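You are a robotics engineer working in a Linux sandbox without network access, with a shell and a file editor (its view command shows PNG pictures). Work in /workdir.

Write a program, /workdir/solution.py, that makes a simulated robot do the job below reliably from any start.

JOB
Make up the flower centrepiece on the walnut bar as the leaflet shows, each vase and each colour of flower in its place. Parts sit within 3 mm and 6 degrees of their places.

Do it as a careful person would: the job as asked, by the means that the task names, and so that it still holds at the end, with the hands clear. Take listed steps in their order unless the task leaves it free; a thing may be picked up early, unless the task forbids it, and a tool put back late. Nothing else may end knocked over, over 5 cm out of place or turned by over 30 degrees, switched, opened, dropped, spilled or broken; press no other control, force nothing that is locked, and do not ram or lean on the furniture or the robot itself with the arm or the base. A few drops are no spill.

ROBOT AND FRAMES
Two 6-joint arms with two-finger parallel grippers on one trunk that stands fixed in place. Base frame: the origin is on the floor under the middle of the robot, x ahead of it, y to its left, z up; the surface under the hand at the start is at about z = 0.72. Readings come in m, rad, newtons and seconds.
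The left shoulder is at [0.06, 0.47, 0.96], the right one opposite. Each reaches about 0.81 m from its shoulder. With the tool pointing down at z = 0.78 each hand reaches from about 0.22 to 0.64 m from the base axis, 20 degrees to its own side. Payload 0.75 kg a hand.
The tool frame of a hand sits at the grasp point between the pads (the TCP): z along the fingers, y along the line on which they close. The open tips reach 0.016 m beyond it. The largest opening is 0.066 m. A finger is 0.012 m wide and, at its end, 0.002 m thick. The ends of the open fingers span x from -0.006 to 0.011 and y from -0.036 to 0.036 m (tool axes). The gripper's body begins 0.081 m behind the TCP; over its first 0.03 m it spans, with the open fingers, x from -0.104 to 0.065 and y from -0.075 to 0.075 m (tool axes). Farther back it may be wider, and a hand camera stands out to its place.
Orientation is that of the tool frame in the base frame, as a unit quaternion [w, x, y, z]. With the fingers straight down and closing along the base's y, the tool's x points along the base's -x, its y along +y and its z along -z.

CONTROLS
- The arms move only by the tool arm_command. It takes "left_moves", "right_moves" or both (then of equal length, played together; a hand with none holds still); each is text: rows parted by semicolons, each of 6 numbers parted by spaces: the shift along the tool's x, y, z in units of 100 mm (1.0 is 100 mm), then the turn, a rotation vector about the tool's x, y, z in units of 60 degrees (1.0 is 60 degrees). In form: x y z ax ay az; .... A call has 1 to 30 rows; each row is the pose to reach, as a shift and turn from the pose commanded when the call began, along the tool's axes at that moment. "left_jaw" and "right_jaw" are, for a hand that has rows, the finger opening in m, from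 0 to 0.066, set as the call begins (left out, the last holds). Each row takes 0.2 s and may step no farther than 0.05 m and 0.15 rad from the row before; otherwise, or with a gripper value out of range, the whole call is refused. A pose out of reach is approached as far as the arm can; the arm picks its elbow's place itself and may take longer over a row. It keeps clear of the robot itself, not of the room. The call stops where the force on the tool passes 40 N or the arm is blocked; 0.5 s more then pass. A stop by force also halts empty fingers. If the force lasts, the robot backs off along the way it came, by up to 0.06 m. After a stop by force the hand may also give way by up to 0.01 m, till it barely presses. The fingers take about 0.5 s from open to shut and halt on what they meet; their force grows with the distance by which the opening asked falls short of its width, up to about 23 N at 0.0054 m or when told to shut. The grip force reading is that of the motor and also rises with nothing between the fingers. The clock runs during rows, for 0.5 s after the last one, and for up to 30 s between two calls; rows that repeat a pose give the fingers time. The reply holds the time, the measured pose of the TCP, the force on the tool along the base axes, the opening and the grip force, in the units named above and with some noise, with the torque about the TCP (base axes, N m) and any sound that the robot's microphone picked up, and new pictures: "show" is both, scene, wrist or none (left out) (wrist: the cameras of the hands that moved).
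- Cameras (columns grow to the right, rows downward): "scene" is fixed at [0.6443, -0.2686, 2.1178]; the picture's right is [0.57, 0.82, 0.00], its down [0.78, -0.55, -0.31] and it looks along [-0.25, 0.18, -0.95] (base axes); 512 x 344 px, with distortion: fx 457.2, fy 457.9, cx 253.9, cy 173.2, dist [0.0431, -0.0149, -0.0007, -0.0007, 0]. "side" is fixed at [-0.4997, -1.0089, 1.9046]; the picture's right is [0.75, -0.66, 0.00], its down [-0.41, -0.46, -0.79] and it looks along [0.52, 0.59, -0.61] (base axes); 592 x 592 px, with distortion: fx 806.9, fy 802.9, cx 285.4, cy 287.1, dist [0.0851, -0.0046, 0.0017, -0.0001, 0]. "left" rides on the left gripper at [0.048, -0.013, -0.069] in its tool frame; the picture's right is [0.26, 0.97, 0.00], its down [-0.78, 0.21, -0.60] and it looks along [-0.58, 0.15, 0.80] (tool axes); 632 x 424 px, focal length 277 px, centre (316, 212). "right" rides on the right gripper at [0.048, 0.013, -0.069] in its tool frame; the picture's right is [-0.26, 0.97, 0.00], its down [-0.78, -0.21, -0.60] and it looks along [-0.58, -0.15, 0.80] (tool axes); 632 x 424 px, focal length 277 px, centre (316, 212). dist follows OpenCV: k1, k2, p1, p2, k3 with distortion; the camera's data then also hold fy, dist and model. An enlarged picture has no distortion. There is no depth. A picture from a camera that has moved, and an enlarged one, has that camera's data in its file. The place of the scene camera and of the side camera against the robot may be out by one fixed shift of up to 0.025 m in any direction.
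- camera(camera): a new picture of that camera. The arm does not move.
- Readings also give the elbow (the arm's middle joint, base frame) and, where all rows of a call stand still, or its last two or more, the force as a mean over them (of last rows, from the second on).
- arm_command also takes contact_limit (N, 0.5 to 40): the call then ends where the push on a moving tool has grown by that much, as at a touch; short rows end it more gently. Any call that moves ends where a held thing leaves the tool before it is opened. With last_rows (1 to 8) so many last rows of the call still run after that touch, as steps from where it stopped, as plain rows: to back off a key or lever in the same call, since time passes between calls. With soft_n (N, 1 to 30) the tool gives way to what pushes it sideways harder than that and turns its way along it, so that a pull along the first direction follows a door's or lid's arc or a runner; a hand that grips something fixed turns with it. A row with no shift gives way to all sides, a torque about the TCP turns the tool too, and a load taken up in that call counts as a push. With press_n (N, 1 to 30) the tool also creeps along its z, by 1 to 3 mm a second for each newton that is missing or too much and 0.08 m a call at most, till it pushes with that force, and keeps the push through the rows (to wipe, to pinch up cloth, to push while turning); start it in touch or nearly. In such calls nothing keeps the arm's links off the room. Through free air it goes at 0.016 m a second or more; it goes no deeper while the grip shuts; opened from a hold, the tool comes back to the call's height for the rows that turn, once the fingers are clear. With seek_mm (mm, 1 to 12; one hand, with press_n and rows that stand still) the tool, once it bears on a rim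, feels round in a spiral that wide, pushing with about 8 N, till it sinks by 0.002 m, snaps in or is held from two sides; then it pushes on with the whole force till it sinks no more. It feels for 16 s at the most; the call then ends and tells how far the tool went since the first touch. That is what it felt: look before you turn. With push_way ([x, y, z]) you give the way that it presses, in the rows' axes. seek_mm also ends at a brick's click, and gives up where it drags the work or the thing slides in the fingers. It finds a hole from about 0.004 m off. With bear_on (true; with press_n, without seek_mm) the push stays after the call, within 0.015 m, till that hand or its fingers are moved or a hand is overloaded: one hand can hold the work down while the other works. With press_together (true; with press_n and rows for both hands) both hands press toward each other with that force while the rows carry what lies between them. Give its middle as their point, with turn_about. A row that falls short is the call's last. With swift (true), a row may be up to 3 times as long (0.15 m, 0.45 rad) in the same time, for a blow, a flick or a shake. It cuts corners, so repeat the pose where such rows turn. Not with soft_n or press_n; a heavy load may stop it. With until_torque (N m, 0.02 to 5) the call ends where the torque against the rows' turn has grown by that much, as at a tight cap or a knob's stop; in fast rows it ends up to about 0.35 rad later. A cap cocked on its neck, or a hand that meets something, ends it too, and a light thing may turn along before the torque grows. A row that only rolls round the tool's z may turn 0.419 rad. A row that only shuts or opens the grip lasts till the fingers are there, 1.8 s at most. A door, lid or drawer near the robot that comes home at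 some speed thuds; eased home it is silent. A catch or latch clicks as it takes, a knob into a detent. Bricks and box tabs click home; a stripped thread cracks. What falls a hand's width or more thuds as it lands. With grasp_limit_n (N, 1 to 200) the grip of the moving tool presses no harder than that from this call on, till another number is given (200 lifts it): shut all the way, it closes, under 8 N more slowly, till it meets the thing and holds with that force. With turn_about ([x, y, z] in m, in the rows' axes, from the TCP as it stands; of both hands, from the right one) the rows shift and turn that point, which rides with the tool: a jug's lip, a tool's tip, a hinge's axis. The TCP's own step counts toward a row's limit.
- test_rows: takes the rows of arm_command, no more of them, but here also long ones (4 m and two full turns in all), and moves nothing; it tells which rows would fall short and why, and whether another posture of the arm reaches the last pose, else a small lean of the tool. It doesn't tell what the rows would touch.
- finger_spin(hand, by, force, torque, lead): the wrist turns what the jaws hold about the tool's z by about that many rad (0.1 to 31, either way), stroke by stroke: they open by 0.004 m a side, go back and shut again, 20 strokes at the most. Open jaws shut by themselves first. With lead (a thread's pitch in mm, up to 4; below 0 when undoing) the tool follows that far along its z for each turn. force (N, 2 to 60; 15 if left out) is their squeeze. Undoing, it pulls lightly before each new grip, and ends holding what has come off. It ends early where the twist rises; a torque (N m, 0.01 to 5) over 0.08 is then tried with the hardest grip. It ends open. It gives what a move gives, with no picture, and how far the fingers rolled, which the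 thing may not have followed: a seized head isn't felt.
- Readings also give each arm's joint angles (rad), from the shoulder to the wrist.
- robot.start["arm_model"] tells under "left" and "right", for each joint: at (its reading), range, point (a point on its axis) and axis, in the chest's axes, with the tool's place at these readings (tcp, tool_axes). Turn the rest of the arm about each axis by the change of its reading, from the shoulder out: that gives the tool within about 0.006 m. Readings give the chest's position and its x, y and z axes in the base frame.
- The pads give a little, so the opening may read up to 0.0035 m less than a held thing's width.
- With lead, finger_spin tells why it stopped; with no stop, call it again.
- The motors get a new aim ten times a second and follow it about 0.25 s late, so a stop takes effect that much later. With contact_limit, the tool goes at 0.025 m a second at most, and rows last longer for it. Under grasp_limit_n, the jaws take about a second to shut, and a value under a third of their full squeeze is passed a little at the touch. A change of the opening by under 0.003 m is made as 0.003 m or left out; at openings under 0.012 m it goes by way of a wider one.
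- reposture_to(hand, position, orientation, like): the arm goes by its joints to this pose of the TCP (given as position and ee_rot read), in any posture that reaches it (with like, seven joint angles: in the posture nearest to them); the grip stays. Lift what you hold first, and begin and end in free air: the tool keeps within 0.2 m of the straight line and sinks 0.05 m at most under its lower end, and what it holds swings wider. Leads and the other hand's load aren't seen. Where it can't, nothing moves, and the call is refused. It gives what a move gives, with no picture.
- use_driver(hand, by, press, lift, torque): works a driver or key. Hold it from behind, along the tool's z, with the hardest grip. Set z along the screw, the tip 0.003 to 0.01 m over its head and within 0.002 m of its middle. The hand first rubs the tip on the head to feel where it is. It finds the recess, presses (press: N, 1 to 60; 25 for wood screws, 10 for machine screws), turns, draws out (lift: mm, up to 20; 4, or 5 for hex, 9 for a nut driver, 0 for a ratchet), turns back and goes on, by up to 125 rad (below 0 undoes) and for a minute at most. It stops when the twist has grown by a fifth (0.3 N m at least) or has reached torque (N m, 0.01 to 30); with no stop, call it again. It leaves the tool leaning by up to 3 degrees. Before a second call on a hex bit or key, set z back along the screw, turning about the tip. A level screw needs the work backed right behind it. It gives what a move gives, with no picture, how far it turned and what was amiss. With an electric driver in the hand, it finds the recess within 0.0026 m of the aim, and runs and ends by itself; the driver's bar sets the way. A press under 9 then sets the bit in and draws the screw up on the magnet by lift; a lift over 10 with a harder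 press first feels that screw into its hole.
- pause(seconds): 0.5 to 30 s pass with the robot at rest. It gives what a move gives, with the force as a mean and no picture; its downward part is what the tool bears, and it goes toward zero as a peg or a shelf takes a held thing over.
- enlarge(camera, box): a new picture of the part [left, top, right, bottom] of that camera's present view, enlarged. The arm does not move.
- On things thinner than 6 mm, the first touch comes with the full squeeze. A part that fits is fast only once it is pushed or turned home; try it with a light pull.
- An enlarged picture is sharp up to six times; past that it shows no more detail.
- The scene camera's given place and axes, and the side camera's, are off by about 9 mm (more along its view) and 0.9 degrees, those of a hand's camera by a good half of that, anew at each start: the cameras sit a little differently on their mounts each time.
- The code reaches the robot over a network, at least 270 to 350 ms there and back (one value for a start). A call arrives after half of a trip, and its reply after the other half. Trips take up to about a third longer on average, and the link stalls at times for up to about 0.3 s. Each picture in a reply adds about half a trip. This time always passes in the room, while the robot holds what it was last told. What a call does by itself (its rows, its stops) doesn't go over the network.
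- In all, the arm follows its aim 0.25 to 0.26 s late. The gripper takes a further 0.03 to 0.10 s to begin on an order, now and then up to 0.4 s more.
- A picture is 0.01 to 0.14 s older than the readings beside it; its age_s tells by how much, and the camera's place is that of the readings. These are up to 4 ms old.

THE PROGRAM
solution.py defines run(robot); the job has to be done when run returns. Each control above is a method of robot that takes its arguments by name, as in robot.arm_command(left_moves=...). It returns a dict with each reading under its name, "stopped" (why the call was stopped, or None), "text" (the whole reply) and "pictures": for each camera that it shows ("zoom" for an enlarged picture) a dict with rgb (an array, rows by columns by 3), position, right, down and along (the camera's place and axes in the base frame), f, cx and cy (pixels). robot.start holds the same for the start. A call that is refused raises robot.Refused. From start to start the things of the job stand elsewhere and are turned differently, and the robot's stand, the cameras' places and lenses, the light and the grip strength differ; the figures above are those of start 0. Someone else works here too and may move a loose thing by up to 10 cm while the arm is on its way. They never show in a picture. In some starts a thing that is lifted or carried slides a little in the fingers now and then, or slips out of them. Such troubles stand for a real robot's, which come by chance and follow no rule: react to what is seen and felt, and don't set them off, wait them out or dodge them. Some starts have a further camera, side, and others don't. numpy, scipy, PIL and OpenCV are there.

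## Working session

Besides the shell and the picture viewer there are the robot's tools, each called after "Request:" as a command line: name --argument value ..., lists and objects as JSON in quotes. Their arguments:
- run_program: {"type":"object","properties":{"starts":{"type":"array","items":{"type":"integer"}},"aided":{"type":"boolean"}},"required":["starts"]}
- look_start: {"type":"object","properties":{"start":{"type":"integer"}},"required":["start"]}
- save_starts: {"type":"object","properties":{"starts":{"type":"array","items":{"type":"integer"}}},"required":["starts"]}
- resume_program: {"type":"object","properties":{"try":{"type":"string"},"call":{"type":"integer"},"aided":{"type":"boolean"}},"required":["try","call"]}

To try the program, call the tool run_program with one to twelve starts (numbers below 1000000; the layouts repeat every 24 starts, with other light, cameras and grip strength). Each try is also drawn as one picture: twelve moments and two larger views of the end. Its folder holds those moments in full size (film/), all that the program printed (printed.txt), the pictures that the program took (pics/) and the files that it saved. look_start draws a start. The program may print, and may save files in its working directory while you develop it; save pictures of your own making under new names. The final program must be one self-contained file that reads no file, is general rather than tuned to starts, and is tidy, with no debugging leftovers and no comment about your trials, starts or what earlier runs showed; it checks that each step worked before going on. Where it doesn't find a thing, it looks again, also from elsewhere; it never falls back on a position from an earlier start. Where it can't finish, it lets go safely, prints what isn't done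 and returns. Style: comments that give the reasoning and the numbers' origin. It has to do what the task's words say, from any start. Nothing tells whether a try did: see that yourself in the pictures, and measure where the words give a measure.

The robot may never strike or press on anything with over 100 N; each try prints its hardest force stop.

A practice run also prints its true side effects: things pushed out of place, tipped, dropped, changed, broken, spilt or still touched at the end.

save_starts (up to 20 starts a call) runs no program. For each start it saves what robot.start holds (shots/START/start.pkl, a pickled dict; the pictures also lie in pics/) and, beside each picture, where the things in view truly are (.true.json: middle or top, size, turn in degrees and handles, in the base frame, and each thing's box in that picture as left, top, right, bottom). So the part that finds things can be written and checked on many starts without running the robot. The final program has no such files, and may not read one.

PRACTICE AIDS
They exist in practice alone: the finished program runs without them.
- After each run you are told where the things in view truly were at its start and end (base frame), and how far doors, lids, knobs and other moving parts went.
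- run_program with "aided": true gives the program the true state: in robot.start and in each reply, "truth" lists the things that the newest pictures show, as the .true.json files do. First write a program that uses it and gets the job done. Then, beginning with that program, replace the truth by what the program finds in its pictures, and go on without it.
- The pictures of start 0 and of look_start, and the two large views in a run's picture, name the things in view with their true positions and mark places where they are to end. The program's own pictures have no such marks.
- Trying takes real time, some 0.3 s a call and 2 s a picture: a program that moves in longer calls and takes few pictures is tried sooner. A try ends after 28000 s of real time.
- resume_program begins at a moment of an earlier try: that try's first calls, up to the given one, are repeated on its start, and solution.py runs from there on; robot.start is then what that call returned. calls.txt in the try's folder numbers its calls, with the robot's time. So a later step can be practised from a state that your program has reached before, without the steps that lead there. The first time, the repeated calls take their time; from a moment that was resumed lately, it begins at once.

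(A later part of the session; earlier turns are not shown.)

```bash
cd /workdir && cat src/g_survey.py src/h_plan.py
```

```text
# ------------------------------------------------------------------------- the view from above

def workplace(bar, step):
    """The xs and ys of the table round the bar: as far as the arms reach, and a margin."""
    return bar.top[0] + np.arange(-0.37, 0.33, step), bar.top[1] + np.arange(-0.62, 0.62, step)


class SceneCamera:
    def __init__(self, robot):
        self.robot = robot
        self.correction = np.zeros(6)

    def look(self, point=None, size=None):
        if point is None:
            self.whole = View(self.robot.camera(camera="scene")["pictures"]["scene"])
            return self.whole.nudged(self.correction)
        box = self.whole.nudged(self.correction).box_around(point, size)
        return View(self.robot.enlarge(camera="scene", box=box)["pictures"]["zoom"]).nudged(self.correction)

    def calibrate(self, bar):
        """Find the camera's pose from the bar, whose place the hands have measured."""
        seen = spot_bar(self.look(), bar.filled)
        if seen is None:
            raise Setback("the scene camera does not see the bar")
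        view = self.look(seen.top, 0.34)
        sight = Sight(lambda x: (view.nudged(x), bar), range(6))
        shift = np.r_[bar.top - seen.top, 0, 0, 0]
        x, _ = fit([sight], shift, [0.02] * 3 + [0.012] * 3, (12, 8, 6, 4, 3, 2, 2))
        agreed, shown = sight.agreement(x)
        note("scene camera", agreed, shown, x)  #DBG
        if agreed < 0.55 * shown:
            raise Setback("the bar is not where the hands saw it")
        self.correction = np.r_[self.correction[:3] + x[:3],
                                to_rotvec(from_rotvec(x[3:]) @ from_rotvec(self.correction[3:]))]

    def overview(self, bar, around=None):
        """Enlarged pictures joined into one that looks straight down, a millimetre to the pixel.

        It is sharp round the given points, or else all over.
        """
        whole = self.look()
        xs, ys = workplace(bar, 0.001)
        coarse, open_ = whole.plan(xs, ys, TABLE)
        joined = coarse.copy()
        cells = grid(xs[::20], ys[::20], [TABLE])
        wanted = open_[::20, ::20].ravel() & (np.sum(((cells - bar.top)[:, :2] / [0.29, 0.56]) ** 4, 1) < 1)
        if around is not None:
            wanted &= norm(cells[:, None] - [on_level(whole, point, TABLE) for point in around]).min(1) < 0.04
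        pixels = whole.project(cells)
        for _ in range(9):
            if wanted.sum() < (25 if around is None else 3):
                break
            box = whole.box_around(cells[len(cells) // 2], 0.42)
            half = (np.array(box[2:]) - box[:2]) / 2 - 3
            covers = np.all(abs(pixels[wanted] - pixels[::3, None]) < half, -1)
            # Cover the outermost cells first, so that no slivers are left over.
            weight = 1 + 50 * np.sum((cells[wanted] - cells[wanted].mean(0)) ** 2, -1)
            tile, inside = self.look(cells[::3][(covers @ weight).argmax()], 0.42).plan(xs, ys, TABLE)
            gain = coarse[inside].mean(0) / tile[inside].mean(0)  # each picture has its own exposure
            joined[inside] = tile[inside] * gain
            wanted &= ~inside[::20, ::20].ravel()
        f = (whole.eye[2] - TABLE) / 0.001
        corner = (whole.eye[:2] - [xs[0], ys[0]]) / 0.001 + 0.5
        return View({"rgb": joined, "position": whole.eye, "right": [0, 1, 0], "down": [1, 0, 0],
                     "along": [0, 0, -1], "f": f, "cx": corner[1], "cy": corner[0]})


def colours(view):
    """Lightness, greenness and blueness of each pixel as logarithms, less those of the table."""
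    r, g, b = np.moveaxis(np.log(view.smooth + 8), -1, 0)
    image = np.dstack([g, g - r, b - r])
    wood = image[::4, ::4].reshape(-1, 3)
    wood = wood[(wood[:, 2] < -0.25) & (wood[:, 1] < 0) & (wood[:, 0] > np.median(wood[:, 0]) - 0.3)]
    return image - np.median(wood, 0)


def round_things(view, xs, ys, z, radii):
    """Where the picture has rings of these radii on the level z: (score, centre), best first."""
    picture, inside = view.plan(xs, ys, z, np.log(view.smooth + 20))
    gx, gy = (cv2.Sobel(picture, cv2.CV_32F, *order) / 8 for order in ((0, 1), (1, 0)))
    size = np.sum(gx ** 2 + gy ** 2, -1) + 0.02 ** 2
    # Doubling the edges' angle makes it the same for light on dark and for dark on light.
    doubled = np.sum(gx ** 2 - gy ** 2, -1) / size, np.sum(2 * gx * gy, -1) / size
    x, y = np.mgrid[-27:28, -27:28] * (xs[1] - xs[0])
    band = sum(np.exp(-0.5 * ((np.hypot(x, y) - r) / 0.0006) ** 2) / r for r in radii)
    angle = 2 * np.arctan2(y, x)
    score = sum(cv2.filter2D(image * inside, -1, band * wave / band.sum())
                for image, wave in zip(doubled, (np.cos(angle), np.sin(angle))))
    peaks = np.argwhere((score == cv2.dilate(score, np.ones((15, 15)))) & (score > 0.3))
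    return sorted(((score[i, j], np.array([xs[i], ys[j], z])) for i, j in peaks), key=lambda p: -p[0])


def colour_round(view, image, centre, radii):
    points = np.vstack([centre + r * ring(24) for r in radii])
    return np.median(sample(image, view.project(points)), 0)


def on_level(view, point, z):
    """The point on the level z that lies behind or before this one in the picture."""
    return view.eye + (point - view.eye) * (z - view.eye[2]) / (point[2] - view.eye[2])


def spot_parts(view, bar, block, placed):
    """The upright parts that are not yet placed, by the rings on their tops and by their colours."""
    xs, ys = workplace(bar, 0.001)
    image = colours(view)
    found = []
    for score, centre in round_things(view, xs, ys, TABLE + 0.09, (0.009, 0.0128)):
        mouth, rim = (colour_round(view, image, centre, [r]) for r in (0.003, 0.011))
        if score > 0.6 and rim[0] - mouth[0] > 0.35 and rim[2] > 0.1:
            found.append((score + 1, "short" if mouth[1] > 1.1 else "tall", None, centre))
    for score, centre in round_things(view, xs, ys, BLOCK_FLOOR + 0.132, (HEART_RADIUS + 0.0005,)):
        heart, petals = (colour_round(view, image, centre, r) for r in ([0.003], [0.011, 0.014]))
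        colour = "red" if petals[1] < -0.9 else "white" if petals[2] > 0 else "yellow"
        in_block = block and block.distance(centre - 0.11 * UP) < 0.005
        if score > 0.6 and heart[2] < -0.4 and -0.2 < heart[1] < 0.7 and in_block:
            found.append((score + 1, "flower", colour, centre))
    # A cup's inner ring passes for a tealight and the other way round, but with a lower score.
    for kind in ("cup", "tealight"):
        radius, height = SHAPES[kind][:2]
        for score, centre in round_things(view, xs, ys, TABLE + height, (radius - 0.0002,)):
            light, green, blue = colour_round(view, image, centre, [0.006, 0.012])
            if score > 0.62 and abs(green) < 0.5 and (light > 0 or kind == "cup") and bar.distance(centre) > 0.012:
                found.append((score, kind, None, centre))
    parts = []
    for score, kind, colour, centre in sorted(found, key=lambda f: -f[0]):
        floor = BLOCK_FLOOR if kind == "flower" else TABLE
        height = SHAPES[kind][1]
        part = Part(kind, on_level(view, centre, floor + height) - height * UP, colour=colour)
        part.sunk = BLOCK_TOP - BLOCK_FLOOR if kind == "flower" else 0.0
        if all(norm(on_level(view, other.top, centre[2]) - centre) > 0.018 for other in placed + parts):
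            parts.append(part)
    return parts


def spot_block(view, bar):
    """The green block that holds the flowers, as a box round all that is green."""
    xs, ys = workplace(bar, 0.002)
    picture, inside = view.plan(xs, ys, BLOCK_TOP, colours(view))
    green = (picture[..., 1] > 0.6) & (picture[..., 2] < 0.9 * picture[..., 1]) & inside
    green = cv2.morphologyEx(green.astype(np.uint8), cv2.MORPH_OPEN, np.ones((4, 4)))
    green = cv2.morphologyEx(green, cv2.MORPH_CLOSE, np.ones((21, 21)))
    count, labels, stats, _ = cv2.connectedComponentsWithStats(green)
    if count < 2 or stats[1:, cv2.CC_STAT_AREA].max() < 1500:
        return None
    cells = np.argwhere(labels == 1 + stats[1:, cv2.CC_STAT_AREA].argmax())
    middle, size, angle = cv2.minAreaRect(cells.astype(np.float32))
    return Box([xs[0] + 0.002 * middle[0], ys[0] + 0.002 * middle[1], (TABLE + BLOCK_TOP) / 2],
               turn(2, np.radians(angle)), [0.001 * size[0], 0.001 * size[1], (BLOCK_TOP - TABLE) / 2])


def spot_leaflet(view, bar):
    """The leaflet behind the bar, by its lower edge: 0.505 wide, 0.205 high, leaning by 31 degrees."""
    xs, ys = bar.top[0] + np.arange(-0.1, 0.33, 0.002), workplace(bar, 0.002)[1]
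    picture, _ = view.plan(xs, ys, TABLE, colours(view))
    paper = ((picture[..., 2] > 0.15) & (abs(picture[..., 1]) < 0.4)).astype(np.float32)
    step = np.roll(paper, -2, 0) - np.maximum(np.roll(paper, 2, 0), np.roll(paper, 8, 0))
    best = (0.4, None)
    for yaw in np.radians(np.arange(-30, 30.1, 0.5)):
        kernel = np.zeros((255, 255), np.float32)
        np.add.at(kernel, tuple(np.round(127 + np.arange(-126, 127)[:, None] * turn(2, yaw)[:2, 1]).astype(int).T), 1 / 253)
        # Of two edges that are as good, the nearer one is the leaflet and the other the sill.
        score = cv2.filter2D(step, -1, kernel, borderType=cv2.BORDER_CONSTANT) - 0.001 * np.arange(len(xs))[:, None]
        row, column = np.unravel_index(score.argmax(), score.shape)
        if score.max() > best[0]:
            axes = turn(2, yaw) @ turn(1, np.radians(31))
            best = (score.max(), Box([xs[row], ys[column], TABLE] + axes @ [0.03, 0, 0.1025], axes, [0.03, 0.258, 0.105]))
    return best[1]


# ------------------------------------------------------------------------------------ planning

SOCKET_DEPTH = 0.018  # for vases and cups alike
RECESS_DEPTH = 0.0075  # of a cup, for its tealight
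BORE_DEPTH = 0.0625  # of a vase, for its flower
# How deep each kind is lowered into its hole before it is let go; the rest it slides by itself.
LOWERED = {"tall": 0.014, "short": 0.014, "cup": 0.011, "tealight": 0.004, "flower": BORE_DEPTH}
# A leaning part dips into its hole by radius x lean, about 1.5 mm, and the rim then centres it.
LEAN = {"tall": 0.11, "short": 0.11, "cup": 0.075, "tealight": 0.07, "flower": 0.0}
# A stem has a round end and 5 mm of play in its vase, so a flower always comes to lean on the rim:
# by 3 degrees if its foot is 1.7 mm toward that side, by 9 if that has slid to the other wall, as
# it does after any knock.  So it is let go leaning a little, just short of the floor and the rim.
FLOWER_LEAN, STEM_AT_RIM = 0.03, 0.0035
BACK_OFF = 0.055  # the fingers come and go along their own axis from this far

# For each kind, the ways to hold it: the height over its foot, its thickness there, how far that
# point lies beyond the TCP (low parts are taken with the very tips), and the pitches of the hand in
# degrees (at the last one the camera nearly touches).  A tealight is held so high that the tips'
# lowest corners end level with the cup's rim.  A flower is held by its stem or by its head.
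GRASPS = {"tall": [(0.088, 0.026, 0.004, (0, 15, 30, 45, 55, 65, 75)), (0.068, 0.026, 0.004, (30, 45, 55, 65, 75))],
          "short": [(0.062, 0.026, 0.006, (0, 15, 30, 45, 55, 65, 72)), (0.066, 0.026, 0.010, (56, 62, 68, 74))],
          "cup": [(0.028, 0.046, 0.009, (0, 15, 30, 40, 48, 56))],
          "tealight": [(0.0135, 0.038, 0.010, (0,)), (0.0148, 0.038, 0.010, (15,)), (0.0158, 0.038, 0.010, (30, 40, 50))],
          "flower": [(height, 0.004, 0.006, (50, 62, 74)) for height in (0.088, 0.055)]
          + [(0.126, 0.040, 0.004, (0, 20, 35, 50)), (0.126, 0.040, 0.008, (60, 72))]}


class Limb:
    def __init__(self, start, end):
        self.start, self.way = start, end - start

    def distance(self, points):
        share = np.clip((points - self.start) @ self.way / (self.way @ self.way), 0, 1)
        return norm(points - self.start - share[..., None] * self.way) - 0.045


def arm_solids(arm, q=None, width=None):
    """An arm as the other one has to avoid it; the margin is for what the boxes leave out."""
    q = arm.q if q is None else q
    elbow, wrist, _, _ = links(q)
    return [Hand(*arm.pose(q), arm.width if width is None else width, 0.012),
            Limb(arm.shoulder, arm.shoulder + elbow), Limb(arm.shoulder + elbow, arm.shoulder + wrist)]


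def part_points(part):
    """Points over a part's surface."""
    across = frame_about(part.axis)
    rings = [(part.radius, h) for h in np.linspace(0, part.height, int(part.height / 0.015) + 2)]
    if part.kind == "flower":
        rings += [(HEAD_RADIUS, part.height), (HEAD_RADIUS, part.height - HEAD_HEIGHT)]
    return np.vstack([part.foot + h * part.axis + r * ring(12) @ across.T for r, h in rings])


def clearance(arm, postures, width, solids, load=None, floor=TABLE):
    """The least gap in each posture between the solids or the table and the hand, the forearm and
    a load (points in tool axes).  The gripper's body is known less well than its tips."""
    points = hand_points(width)
    doubt, tips = 0.03 * norm(points), np.flatnonzero(points[:, 2] > 0)
    if load is not None:
        points, doubt = np.vstack([points, load]), np.r_[doubt, np.zeros(len(load))]
    elbow, wrist, tcp, axes = links(postures)
    share = np.linspace(0, 1, 7)[:, None]
    points = arm.shoulder + np.concatenate([tcp[:, None] + points @ np.swapaxes(axes, 1, 2),
                                            wrist[:, None] + share * (elbow - wrist)[:, None]], 1)
    doubt = np.r_[doubt, np.full(7, 0.05)]
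    points[:, tips, 2] += 0.004  # it does no harm if the tips brush what is under them
    gap = (points[..., 2] - floor - doubt).min(1)
    for solid in solids:
        # The whole gripper lies within 0.17 of a point 0.11 behind the TCP.
        near = solid.distance(arm.shoulder + tcp - 0.11 * axes[..., 2]) < 0.24 + 0.2 * isinstance(solid, (Hand, Limb))
        if near.any():
            gap[near] = np.minimum(gap[near], (solid.distance(points[near]) - doubt).min(1))
    return gap


class Grasp:
    """How an arm holds a part; the heading is free at each end, as all parts are round."""

    def __init__(self, arm, height, thickness, beyond, pitch):
        self.arm, self.height, self.thickness, self.beyond = arm, height, thickness, beyond
        self.name = (arm.side, height, pitch)
        self.axis = UP @ tool_axes(0, np.radians(pitch))  # the part's axis and foot in tool axes
        self.foot = beyond * UP - height * self.axis
        self.worth = 1 - 0.0017 * pitch - 20 * (beyond - 0.004)  # steep and deep grips are firmest
        self.by_stem = thickness < 0.01
        self.opening = thickness + (0.020 if self.by_stem else 0.014)
        self.release = thickness + (0.014 if self.by_stem else 0.008)

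    def pose(self, foot, heading, axis=UP):
        """The hand's pose that puts the part there, with the fingers toward the heading."""
        axes = frame_about(self.axis).T
        axes = frame_about(axis) @ turn(2, heading + np.pi / 2 - np.arctan2(axes[1, 1], axes[0, 1])) @ axes
        return foot - axes @ self.foot, axes

    def solids(self, part, heading):
        """The arm as it will be when it has left the part there, and when it has backed off."""
        tcp, axes = self.pose(part.foot, heading, part.axis)
        return [solid for back in (0, BACK_OFF)
                for solid in arm_solids(self.arm, self.arm.solve(tcp - back * axes[:, 2], axes), self.release)]

    def best_heading(self, part, width, solids, lean=0.0, headings=np.radians(np.arange(-180, 180, 4))):
        """The heading for taking or leaving the part where it is, and its merit (below 0: no way).

        The hand must be clear at the part, backed off from it, and with the part raised out of
        its hole; with a lean, also while the part leans outward by that much over the hole.
        """
        arm = self.arm
        tcp, axes = self.pose(part.foot, headings, part.axis)
        back, rise = -BACK_OFF * axes[..., 2], part.way_out()
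        stages = [(tcp + shift, axes) for shift in (0, 0.4 * back, back, rise / 2, rise)]
        if lean:
            leaning = unit(UP + lean * unit((part.foot - arm.shoulder) * [1, 1, 0]))
            stages += [self.pose(part.foot + shift, headings, leaning) for shift in (rise / 3, rise)]
        q = np.array([arm.solve(*stage) for stage in stages])
        room = np.where(abs(q - q[0]).max((0, 2)) < 1.0, arm.room(q).min(0), -1)
        gap = np.where(room > 0, 1.0, -1.0)
        # The way up from the backed-off place matters under the heads of flowers.
        upward = [arm.solve(tcp + back + height * UP, axes) for height in (0.025, 0.05)]
        for stage, postures in enumerate(list(q) + upward):
            open_ = gap > 0
            if open_.any():
                shut = 3 <= stage < len(q)
                gap[open_] = np.minimum(gap[open_], clearance(arm, postures[open_], self.thickness if shut else width,
                                                              solids + [part] * (self.by_stem and not shut)))
        merit = np.minimum(gap / 0.007, 1.0) - 0.1 + 0.2 * np.minimum(gap / 0.02, 1.0)
        ease = (0.5 + 0.5 * np.minimum(room / 0.35, 1)) * (1 - 0.03 * abs(q[0, :, 5]))
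        merit = np.where(merit > 0, merit * ease, -1)
        return merit.max(), headings[merit.argmax()]


def grasps_for(arm, kind):
    return [Grasp(arm, *where, pitch) for *where, pitches in GRASPS[kind] for pitch in pitches]
```

```bash
cd /workdir && cat src/i_table.py
```

```text
# ------------------------------------------------------------------- moving about and measuring

class Workplace:
    """What is known of the table, and the ways of moving over it and of looking at it."""

    def __init__(self, robot):
        self.robot = robot
        self.arms = [Arm(robot, "left"), Arm(robot, "right")]
        self.camera = SceneCamera(robot)
        self.bar = self.block = self.leaflet = None
        self.parts = []
        self.setbacks, self.chance = 0, np.random.default_rng(0)
        # The platform that the arms stand on, with the 0.02 that the robot keeps from it.
        self.bounds = [Box([-0.1, 0, 0.79], np.eye(3), [0.3, 0.62, 0.065])]

    def other(self, arm):
        return self.arms[1 - self.arms.index(arm)]

    def things(self, *without):
        for arm in self.arms:
            if arm.held:
                arm.carried()
        names = [getattr(thing, "name", thing) for thing in without]
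        return [t for t in [self.bar, self.block, self.leaflet] + self.parts + self.bounds
                if t and getattr(t, "name", t) not in names]

    def seat(self, kind, index):
        """A part of that kind as it will stand at that socket."""
        floor = self.bar.socket(index) - SOCKET_DEPTH * UP
        depth, under = {"tealight": (RECESS_DEPTH, "cup"),
                        "flower": (BORE_DEPTH, "tall" if index % 2 else "short")}.get(kind, (SOCKET_DEPTH, None))
        part = Part(kind, floor + (SHAPES[under][1] - depth if under else 0) * UP)
        part.sunk, part.place = depth, index
        if kind == "flower":
            part.axis = unit(UP + FLOWER_LEAN * self.bar.axes[:, 1])
        return part

    def set_bar(self, bar):
        """Note a new place of the bar, and of all that rides on it."""
        placed = [part for part in self.parts if part.place is not None]
        for part in placed:
            part.foot = part.foot + bar.socket(part.place) - self.bar.socket(part.place)
        self.bar, bar.filled = bar, tuple(part.place for part in placed)

    def park(self, *arms):
        for arm in arms:
            if abs(arm.q - arm.parked()).max() > 0.1:
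                self.travel(arm, arm.parked())
            if not arm.aim_known:
                arm.settle_at(arm.parked())

    def way(self, arm, goal, width):
        """Up, across and down again, no higher than it takes to pass everything by 0.015.

        Returns the postures and by how much the worst of them is clearer than it has to be.
        """
        solids, other = self.things(arm.held), arm_solids(self.other(arm))
        load = part_points(arm.held.at(arm.grasp.foot, arm.grasp.axis)) if arm.held else None
        ends = clearance(arm, np.array([arm.q, goal]), width, solids, load)
        best = (-np.inf, None)
        for height in np.arange(0.78, 1.18, 0.03):
            up, down = arm.raised(arm.q, height), arm.raised(goal, height)[::-1]
            across = arm.swing(up[-1], down[0], count=int(abs(up[-1] - down[0]).max() / 0.1) + 4)
            path = np.vstack([up, across, down])
            wanted = np.r_[np.full(len(up), min(ends[0] - 0.002, 0.004)), np.full(len(across), 0.015),
                           np.full(len(down), min(ends[1] - 0.002, 0.006))]
            apart = clearance(arm, path, width, other, load, floor=0.0)
            spare = min((clearance(arm, path, width, solids, load) - wanted).min(),
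                        apart.min() - min(apart[0] - 0.001, 0.008), (arm.room(path).min() + 0.14) / 5)
            if abs(np.diff(path, axis=0)).max() < 0.9 and spare > best[0]:
                best = (spare, list(path[1:]) + [goal])
            if best[0] >= 0:
                break
        note("way", arm.side, height, best[0])  #DBG
        return best

    def travel(self, arm, goal, jaw=None):
        """Go to a posture; the other arm is sent home first if it is in the way and has nothing."""
        width = arm.width if jaw is None else max(jaw, arm.width)
        spare, path = self.way(arm, goal, width)
        other = self.other(arm)
        if spare < 0 and not other.held and abs(other.q - other.parked()).max() > 0.1:
            room, out_of_the_way = self.way(other, other.parked(), other.width)
            if room > max(spare, -0.008):
                other.follow(out_of_the_way)
                spare, path = self.way(arm, goal, width)
        if spare < -0.008:
            raise Setback("no clear way for the %s arm" % arm.side)
        arm.follow(path, jaw=jaw)

    def watch(self, arm, targets, bearing, slope, coming=()):
        """Bring this arm's camera to where it sees the target points, if it can be along that
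        bearing (or against it) and looking down by that slope.  It also keeps clear of the solids
        that are coming.  After setbacks, chance has a say, so that it looks from elsewhere."""
        solids = self.things() + arm_solids(self.other(arm))
        middle = targets.mean(0)
        bearings, slopes, distance, short = grid(np.radians(np.arange(-110, 111, 10)), np.radians([20, 28, 36, 46, 56]),
                                                 [0.17, 0.21, 0.26, 0.33, 0.42], np.radians([10, 22])).T
        bearings = bearings + np.arctan2(*(middle - arm.shoulder)[1::-1])
        ray = np.stack([np.cos(bearings) * np.cos(slopes), np.sin(bearings) * np.cos(slopes), -np.sin(slopes)], 1)
        # The camera looks 36 degrees ahead of the fingers; the target is to lie short of its axis.
        axes = tool_axes(bearings, np.radians(90 - 36) - slopes + short)
        q = arm.solve(middle - distance[:, None] * ray - axes @ CAMERA_IN_TOOL, axes)
        eye, ahead = camera_ahead(arm, q)
        outside = np.mean(angle_between(targets - eye[:, None], ahead[:, None]) > 0.72, 1)
        merit = (abs(np.cos(bearings - bearing)) - 1.5 * distance - abs(slopes - slope) + np.minimum(arm.room(q), 0.2)
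                 - 0.04 * abs(q - arm.q).max(1) - 2 * outside + 0.07 * min(self.setbacks, 3) * self.chance.normal(size=len(q)))
        good = []
        for i in np.argsort(-merit):
            if len(good) > 5 and merit[i] < sorted(good)[-6][0]:
                break
            if arm.room(q[i]) > 0.03 and clearance(arm, q[i:i + 1], JAW_MAX, solids + list(coming))[0] > 0.02:
                hidden = shadow(eye[i], solids + [Hand(*arm.pose(q[i]), JAW_MAX, boxes=[])], -0.001)(targets)
                good.append((merit[i] - 2 * hidden.mean(), i))
        for score, i in sorted(good, reverse=True)[:12]:
            spare, path = self.way(arm, q[i], JAW_MAX)
            if spare > -0.003:
                note("watch", arm.side, score, distance[i], np.degrees([bearings[i] - bearing, slopes[i]]))  #DBG
                arm.follow(path, jaw=JAW_MAX)
                return arm.look()
        raise Setback("the %s hand finds no place to look from" % arm.side)

    def hidden_from(self, view, thing):
        """A test for the points of a thing that others cover in this picture."""
        hands = []
        if view.arm:
            hands = [Hand(*view.arm.pose(view.joints + view.arm.calibration[:6]), view.width, boxes=[]),
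                     Hand(*self.other(view.arm).pose(), self.other(view.arm).width)]
        return shadow(view.eye, self.things(thing) + hands, 0.001)

    def search(self, views, groups, shifts):
        """Of groups of parts, each tried at all the shifts, the one that lies best along the edges.

        The groups hold the same parts in different poses; what covers them is taken from the first.
        """
        scores = np.zeros((len(groups), len(shifts)))
        for view in views:
            directions = edge_directions(view, max(1.0, 0.0006 * view.scale(groups[0][0].middle)))
            keeps = [~self.hidden_from(view, part)(part.outline(view.eye).points) for part in groups[0]]
            for row, group in zip(scores, groups):
                for part, keep in zip(group, keeps):
                    row += edge_scores(view, directions, part.outline(view.eye), keep, shifts)
        group, shift = np.unravel_index(scores.argmax(), scores.shape)
        return [part.at(part.foot + shifts[shift], part.axis) for part in groups[group]]

    def search_tips(self, views, part, height, most, shifts):
        """The best of a part's poses when it is tipped by up to most about that height, and shifted."""
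        steps = np.arange(-most, most + 0.001, 0.0022 / max(height, part.height - height, part.radius))
        tips = sorted((tip for tip in grid(steps, steps) if norm(tip) <= most), key=norm)
        return self.search(views, [[part.tipped(tip, height)] for tip in tips], shifts)[0]

    def measure(self, part, views, spread, socket=None, reaches=(5, 3, 2, 2)):
        """Fit a part to pictures; spread is that of its shift and tip.  If a socket is named, the
        bar and what already stands in that socket are fitted with it.

        Each camera is given the little freedom that the calibration leaves.  Returns the part as
        measured and the share of its outline that agreed.
        """
        snap("measure", self, part, views, spread, socket, reaches)  #DBG
        bar = self.bar
        models = [(part, lambda x: part.moved(x[:5]), [0, 1, 2, 3, 4])]
        if socket is not None:
            models.append((bar, lambda x: bar.moved(x[5:8]), [5, 6, 7]))
            for under in [p for p in self.parts if p.place == socket and p.kind != part.kind][:1]:
                models.append((under, lambda x: under.at(under.foot + bar.moved(x[5:8]).socket(socket)
                                                         - bar.socket(socket), under.axis), [5, 6, 7]))
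        sights = []
        for (thing, model, unknowns), (i, view) in itertools.product(models, enumerate(views)):
            own = list(range(8 + 6 * i, 14 + 6 * i))
            sights.append(Sight(lambda x, v=view, k=own, m=model: (v.nudged(x[k]), m(x)),
                                unknowns + own, self.hidden_from(view, thing)))
        freedom = [[0.0004 if view.arm.held else 0.0008] * 3 + [0.002] * 3 for view in views]
        spread = np.r_[spread, 0.002, 0.002, 0.004, np.ravel(freedom)]
        x, _ = fit(sights, np.zeros(len(spread)), spread, reaches)
        counts = np.array([sight.agreement(x) for sight in sights])
        note("measure", part.kind, counts.tolist(), (1000 * x[:5 if socket is None else 8]).round(1))  #DBG
        _S['last'] = sights, x  #DBG
        if socket is not None:
            agreed, shown = counts[len(views):].sum(0)
            if shown > 60 and agreed < 0.4 * shown:
                raise Setback("the bar is not where it was")
            self.set_bar(bar.moved(x[5:8]))
        agreed, shown = counts[:len(views)].sum(0)
        return part.moved(x[:5]), agreed / max(shown, 30)
```

```bash
cd /workdir && cat src/j_skills.py
```

```text
# ------------------------------------------------------------------------- taking and placing

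WIDE = (10, 6, 4, 3, 2, 2)  # reaches in pixels for a fit that may start 3 mm off
NO_SHIFT = np.zeros((1, 3))


def around(part):
    """A few points just outside a part, to be kept in sight."""
    return np.vstack([part.foot + h * part.axis + (part.radius + 0.002) * ring(6) @ frame_about(part.axis).T
                      for h in np.linspace(part.sunk + 0.004, part.height + 0.002, 3)])


def level_shifts(most):
    steps = np.arange(-most, most + 0.0001, 0.001)
    return grid(steps, steps, [0])


class Worker(Workplace):
    def locate(self, part, views, group):
        """Measure a part at rest.  Its group shares the error that the scene camera left."""
        found = self.search(views, [group], level_shifts(0.014))
        seen, tip = found[group.index(part)], 0.002
        if part.kind == "flower":  # from above only its head was seen, and it leans by 3 degrees
            seen, tip = self.search_tips(views, seen, HEART_HEIGHT, 0.075, level_shifts(0.004)), 0.03
        seen, share = self.measure(seen, views, [0.003, 0.003, 0.0007, tip, tip])
        if share < 0.55:
            raise Setback("the %s is not where it was" % part.kind)
        note("locate", (1000 * (seen.foot - part.foot)).round(1), share)  #DBG
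        for known, moved in zip(group, found):
            known.foot = moved.foot
        part.foot, part.axis = seen.foot, seen.axis

    def take(self, part, grasp, heading):
        """Look at a part from above, measure it again from close by, grip it and lift it clear."""
        arm = grasp.arm
        # A thin stem shows only its bearing, so the first look at it is from another side.
        flower = part.kind == "flower"
        first = self.watch(arm, around(part), heading + flower * np.pi / 2, 0.9)
        self.locate(part, [first], [p for p in self.parts if p is part or p.place is None and part.place is None
                                    and norm(p.foot - part.foot) < 0.13])
        merit, heading = grasp.best_heading(part, grasp.opening, self.things(part))
        note("take", part.kind, grasp.name, np.degrees(heading).round(), merit)  #DBG
        if merit < 0:
            raise Setback("no room for the fingers at the %s" % part.kind)
        self.come_near(part, grasp, heading)
        self.locate(part, [arm.look()] + [first] * flower, [part])
        self.close_on(part, grasp, heading)
        part.place = None
        self.set_bar(self.bar)
        tcp, axes = arm.pose()
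        arm.glide(tcp + part.way_out(), axes, 0.005, free=not part.sunk)
        part.sunk = 0.0

    def come_near(self, part, grasp, heading):
        tcp, axes = grasp.pose(part.foot, heading, part.axis)
        self.travel(grasp.arm, grasp.arm.solve(tcp - BACK_OFF * axes[:, 2], axes), jaw=grasp.opening)

    def close_on(self, part, grasp, heading):
        arm = grasp.arm
        tcp, axes = grasp.pose(part.foot, heading, part.axis)
        arm.home_in(tcp - 0.8 * BACK_OFF * axes[:, 2], axes, 0.002, tries=3)
        arm.glide(tcp, axes, 0.006)
        arm.home_in(tcp, axes, 0.0012)
        arm.set_jaw(0)
        note("shut", (1000 * (arm.pose()[0] - tcp) @ axes).round(1), arm.width)  #DBG
        arm.grasp = copy.copy(grasp)
        if not self.fits(arm):
            self.back_off(arm, grasp.opening)
            raise Setback("the fingers did not close on the %s" % part.kind)
        arm.hold(part)
        arm.grasp.foot[1] -= (arm.grasp.foot + grasp.height * arm.grasp.axis)[1]  # the fingers centre it

    @staticmethod
    def fits(arm):
        """Whether the fingers' opening is that of the part; their pads give by up to 0.0035."""
        return max(arm.grasp.thickness - 0.0045, 0.0005) < arm.width < arm.grasp.thickness + 0.003

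    @staticmethod
    def back_off(arm, opening):
        arm.set_jaw(opening)
        tcp, axes = arm.pose()
        arm.glide(tcp - BACK_OFF * axes[:, 2], axes)

    def both_views(self, arm, part):
        middle = part.foot + (part.sunk + min((part.height - part.sunk) / 2, 0.04)) * part.axis
        return [arm.look(), self.other(arm).look(middle, 0.14)]

    def check_grip(self, arm, socket=None):
        """Measure how the held part lies in the fingers, with the cameras of both hands."""
        views = self.both_views(arm, arm.carried())
        part = arm.carried()
        if not self.fits(arm):
            raise Setback("the %s is no longer in the fingers" % part.kind)
        spread = [0.002] * 3 + [0.03] * 2
        best = self.measure(part, views, spread, socket, WIDE)
        if best[1] < 0.78:  # the pads may have tipped it
            found = self.search_tips(views, part, arm.grasp.height, 0.12, NO_SHIFT)
            best = max(best, self.measure(found, views, spread, socket), key=lambda m: m[1])
        if best[1] < 0.72:  # it may have slid between the pads and turned about the line that joins them
            tcp, axes = arm.pose()
            pivot = tcp + arm.grasp.beyond * axes[:, 2]
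            turns = [from_rotvec(angle * axes[:, 1]) for angle in sorted(np.arange(-0.9, 0.91, 0.025), key=abs)]
            steps = np.arange(-0.021, 0.0211, 0.001)
            found, = self.search(views, [[part.at(pivot + r @ (part.foot - pivot), r @ part.axis)] for r in turns],
                                 grid(steps, [0], steps) @ axes.T)
            best = max(best, self.measure(found, views, spread, socket), key=lambda m: m[1])
        if best[1] < 0.45:
            raise Setback("the %s cannot be made out in the fingers" % part.kind)
        slid = norm(best[0].foot - part.foot) > 0.004 or angle_between(best[0].axis, part.axis) > 0.09
        part.foot, part.axis = best[0].foot, best[0].axis
        arm.hold(part)
        return slid

    def bring_over(self, arm, goal, heading, axis=UP):
        """Hold the part over its goal, with the other hand's camera watching from the side."""
        mouth = goal.foot + goal.sunk * UP
        # The gap allows for a part that has slid down in the fingers on the way.
        self.travel(arm, arm.solve(*arm.grasp.pose(mouth + 0.022 * UP, heading, axis)))
        targets = np.vstack([mouth + h * UP + (goal.radius + 0.003) * ring(6) for h in (0.003, 0.018, 0.03)])
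        self.watch(self.other(arm), targets, heading + np.pi / 2, 0.45, arm.grasp.solids(goal, heading))
        if self.check_grip(arm, goal.place):
            raise Replan()

    def let_go(self, arm):
        arm.carried()
        arm.held = None
        self.back_off(arm, arm.grasp.release)

    @staticmethod
    def set_down(arm, level):
        """Lower the held part till its foot bears lightly on that level: 2 mm on is about 0.3 N."""
        drop = arm.carried().foot[2] - level + 0.002
        arm.follow(arm.shifted(arm.grasp.foot, np.linspace(0.2, 1, 5)[:, None] * -drop * UP, (0, 1, 1)), free=False)

    def stand_down(self, arm, goal, heading):
        """Stand the held part on the table."""
        part = arm.held
        self.bring_over(arm, goal, heading)
        arm.glide(*arm.grasp.pose(goal.foot + 0.005 * UP, heading), 0.004)
        arm.home_in(*arm.grasp.pose(goal.foot + 0.005 * UP, heading), 0.002, arm.grasp.foot, 4)
        self.set_down(arm, TABLE)
        note("stood", (1000 * (arm.carried().foot - goal.foot)).round(1), np.degrees(part.axis[:2]).round(1))  #DBG
        self.let_go(arm)
        part.foot[2], part.axis = TABLE, UP

    def insert(self, arm, goal, heading, lean):
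        """Put the held vase, cup or tealight into its hole.

        The play is less than the arm's own scatter.  So the part is leant, its low edge is dipped
        into the hole a little short of the far wall and slid against that wall with about 1 N;
        the rim centres it and it drops in.  Only then is it stood upright and lowered.
        """
        part, grasp = arm.held, arm.grasp
        way = np.sign(lean) * unit((goal.foot - arm.shoulder) * [1, 1, 0])
        axis = unit(UP + abs(lean) * way)
        depth = LOWERED[part.kind]
        self.bring_over(arm, goal, heading, axis)

        def mouth():
            return self.seat(part.kind, goal.place).foot + goal.sunk * UP

        def state(tag):  #DBG
            F = turn(2, arm.q[0])  #DBG
            note(tag, (1000 * (arm.carried().foot - mouth()) @ F).round(1), np.degrees(part.axis @ F)[:2].round(1))  #DBG
        note("insert", part.kind, goal.place, arm.side, lean, arm.q.round(2))  #DBG
        for attempt in range(5):
            arm.glide(*grasp.pose(mouth() + 0.006 * UP - 0.0025 * way, heading, axis), 0.004)
            if self.check_grip(arm, goal.place):
                raise Replan()
            arm.home_in(*grasp.pose(mouth() + 0.005 * UP - 0.0025 * way, heading, axis), [0.001, 0.0005, 0.002],
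                        grasp.foot, 14)
            state("home")  #DBG
            down = (mouth()[2] - 0.0065 - arm.carried().foot[2]) * UP
            shifts = [share * down for share in (0.2, 0.4, 0.6, 0.8, 1, 1)]
            shifts += [down + slide * way for slide in np.linspace(0.0006, 0.006, 10)]
            arm.follow(arm.shifted(grasp.foot, shifts, (0, 1, 1)), free=False)
            state("slid")  #DBG
            if (mouth() - arm.carried().foot)[2] > 0.002:
                if part.kind != "tealight":  # which has play enough to lie down by itself
                    arm.glide(*grasp.pose(mouth() - depth * UP, heading), 0.003, free=False)
                    state("upright")  #DBG
                part.sunk = (mouth() - arm.carried().foot)[2]
                self.check_grip(arm, goal.place)
                state("seen")  #DBG
                off = arm.carried().foot - mouth()
                loose = part.kind == "tealight"
                if (off[2] < min(-0.4 * depth, -0.0025) and norm(off[:2]) < 0.0025 + 0.002 * loose
                        and part.axis[2] > np.cos(0.1 + LEAN["tealight"] * loose)):
                    note("inserted", part.kind, goal.place, attempt)  #DBG
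                    return
            self.draw_out(arm, mouth()[2])
        raise Setback("the %s would not go in" % part.kind)

    def plant(self, arm, goal, heading):
        """Lower the held flower into its vase till its foot hangs 1 mm over the bottom."""
        part, grasp = arm.held, arm.grasp
        self.bring_over(arm, goal, heading)

        def bottom():
            return self.seat("flower", goal.place).foot

        def state(tag):  #DBG
            note(tag, (1000 * (arm.carried().foot - bottom()) @ self.bar.axes).round(1), np.degrees(part.axis @ self.bar.axes)[:2].round(1))  #DBG
        note("insert", part.kind, goal.place, arm.side, 0, arm.q.round(2))  #DBG
        arm.glide(*grasp.pose(bottom() + (BORE_DEPTH + 0.008) * UP, heading), 0.004)
        if self.check_grip(arm, goal.place):
            raise Replan()
        arm.home_in(*grasp.pose(bottom() + (BORE_DEPTH + 0.006) * UP, heading), 0.0015, grasp.foot, 6)
        part.sunk = BORE_DEPTH - 0.006
        for _ in range(5):
            arm.glide(*grasp.pose(bottom() + 0.006 * UP + 0.05 * goal.axis * [1, 1, 0], heading, goal.axis), 0.005)
            self.check_grip(arm, goal.place)
            state("lowered")  #DBG
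            off, lean = arm.carried().foot - bottom(), part.axis * [1, 1, 0]
            if norm(off[:2]) > 0.007 or off[2] > 0.02:
                self.draw_out(arm, bottom()[2] + BORE_DEPTH)
                raise Setback("the stem missed the vase")
            # The wrist does not set the lean to better than 0.01, so the foot is placed to suit it.
            if abs(norm(lean) - FLOWER_LEAN) < 0.011:
                tcp, axes = arm.pose()
                shift = min(STEM_AT_RIM - BORE_DEPTH * norm(lean), 0.002) * unit(lean) + 0.001 * UP - off
                if arm.home_in(tcp + shift, axes, 0.0007, grasp.foot, 16):
                    break
        state("home")  #DBG
        note("inserted", part.kind, goal.place, 0)  #DBG

    @staticmethod
    def draw_out(arm, level):
        """Raise the held part along its axis till its foot is clear over that level."""
        part = arm.carried()
        tcp, axes = arm.pose()
        part.sunk = 0.0
        arm.glide(tcp + max(level + 0.008 - part.foot[2], 0.002) * part.axis, axes, 0.004, free=False)

    def judge(self, part, views, most_tilt):
        """Measure a part that was left at its place, and note whether it sits as it should.

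        Tells whether it could be made out.
        """
        goal = self.seat(part.kind, part.place)
        part.sunk, spread = goal.sunk, [0.002, 0.002, 0.002, 0.05, 0.05]
        seen, share = part.at(goal.foot, UP), 0.0
        if part.kind == "flower":
            found = self.search_tips(views, seen, BORE_DEPTH, 0.18, level_shifts(0.006))
            seen, share = self.measure(found, views, spread, part.place)
        else:
            seen, share = self.measure(seen, views, spread, part.place, (3, 2, 2))
            if share < 0.75:  # it may have caught on the rim
                found = self.search_tips(views, part.at(goal.foot, UP), 0, 0.24, grid([0], [0], np.arange(0, 0.016, 0.001)))
                seen, share = max((seen, share), self.measure(found, views, spread, part.place), key=lambda m: m[1])
        off, tilt = seen.foot - self.seat(part.kind, part.place).foot, angle_between(seen.axis, UP)
        note("END", part.kind, part.place, (1000 * off @ self.bar.axes).round(1), np.degrees(seen.axis @ self.bar.axes)[:2].round(1), share)  #DBG
        if share < 0.55:
            return False
        # The job allows 3 mm; the rest is left for the error of this measurement.
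        part.seated = abs(off[2]) < 0.002 and norm(off[:2]) < 0.0027 and tilt < np.radians(most_tilt)
        if part.seated and part.kind != "flower":
            seen = self.seat(part.kind, part.place)
        part.foot, part.axis = seen.foot, seen.axis
        return True

    def inspect(self, parts, most_tilt):
        """Judge placed parts with both hands' cameras, from the front left and the front right.

        Returns those that could not be made out.
        """
        targets = np.vstack([around(part)[::1 + len(parts) // 4] for part in parts])
        ahead = self.bar.place[2] + np.pi / 2
        for arm in self.arms:
            self.watch(arm, targets, ahead - 0.7 * arm.out, 0.55)
        unseen = []
        for index in sorted({part.place for part in parts}):
            here = [part for part in parts if part.place == index]
            low, high = BAR_TOP, max(part.top[2] for part in here)
            views = [arm.look(self.bar.socket(index) + (high - low) / 2 * UP, high - low + 0.07) for arm in self.arms]
            unseen += [part for part in here if not self.judge(part, views, most_tilt)]
        return unseen

    def hand_over(self, giver, spot, heading, grasp):
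        """Pass the held flower to the other hand, in the air."""
        part, taker = giver.held, grasp.arm
        self.travel(giver, giver.solve(*giver.grasp.pose(spot, heading)))
        self.watch(taker, around(giver.carried()), heading + np.pi / 2, 0.35)
        if self.check_grip(giver):
            raise Replan()
        giver.home_in(*giver.grasp.pose(spot, heading), 0.004, tries=2)
        merit, heading = grasp.best_heading(giver.carried(), grasp.opening,
                                            self.things(part) + giver.grasp.solids(part, heading))
        note("hand over", merit, grasp.name, giver.grasp.name)  #DBG
        if merit < 0:
            raise Setback("no room to take the flower over")
        self.come_near(part, grasp, heading)
        if self.check_grip(giver):
            raise Replan()
        self.close_on(part, grasp, heading)
        self.let_go(giver)
```

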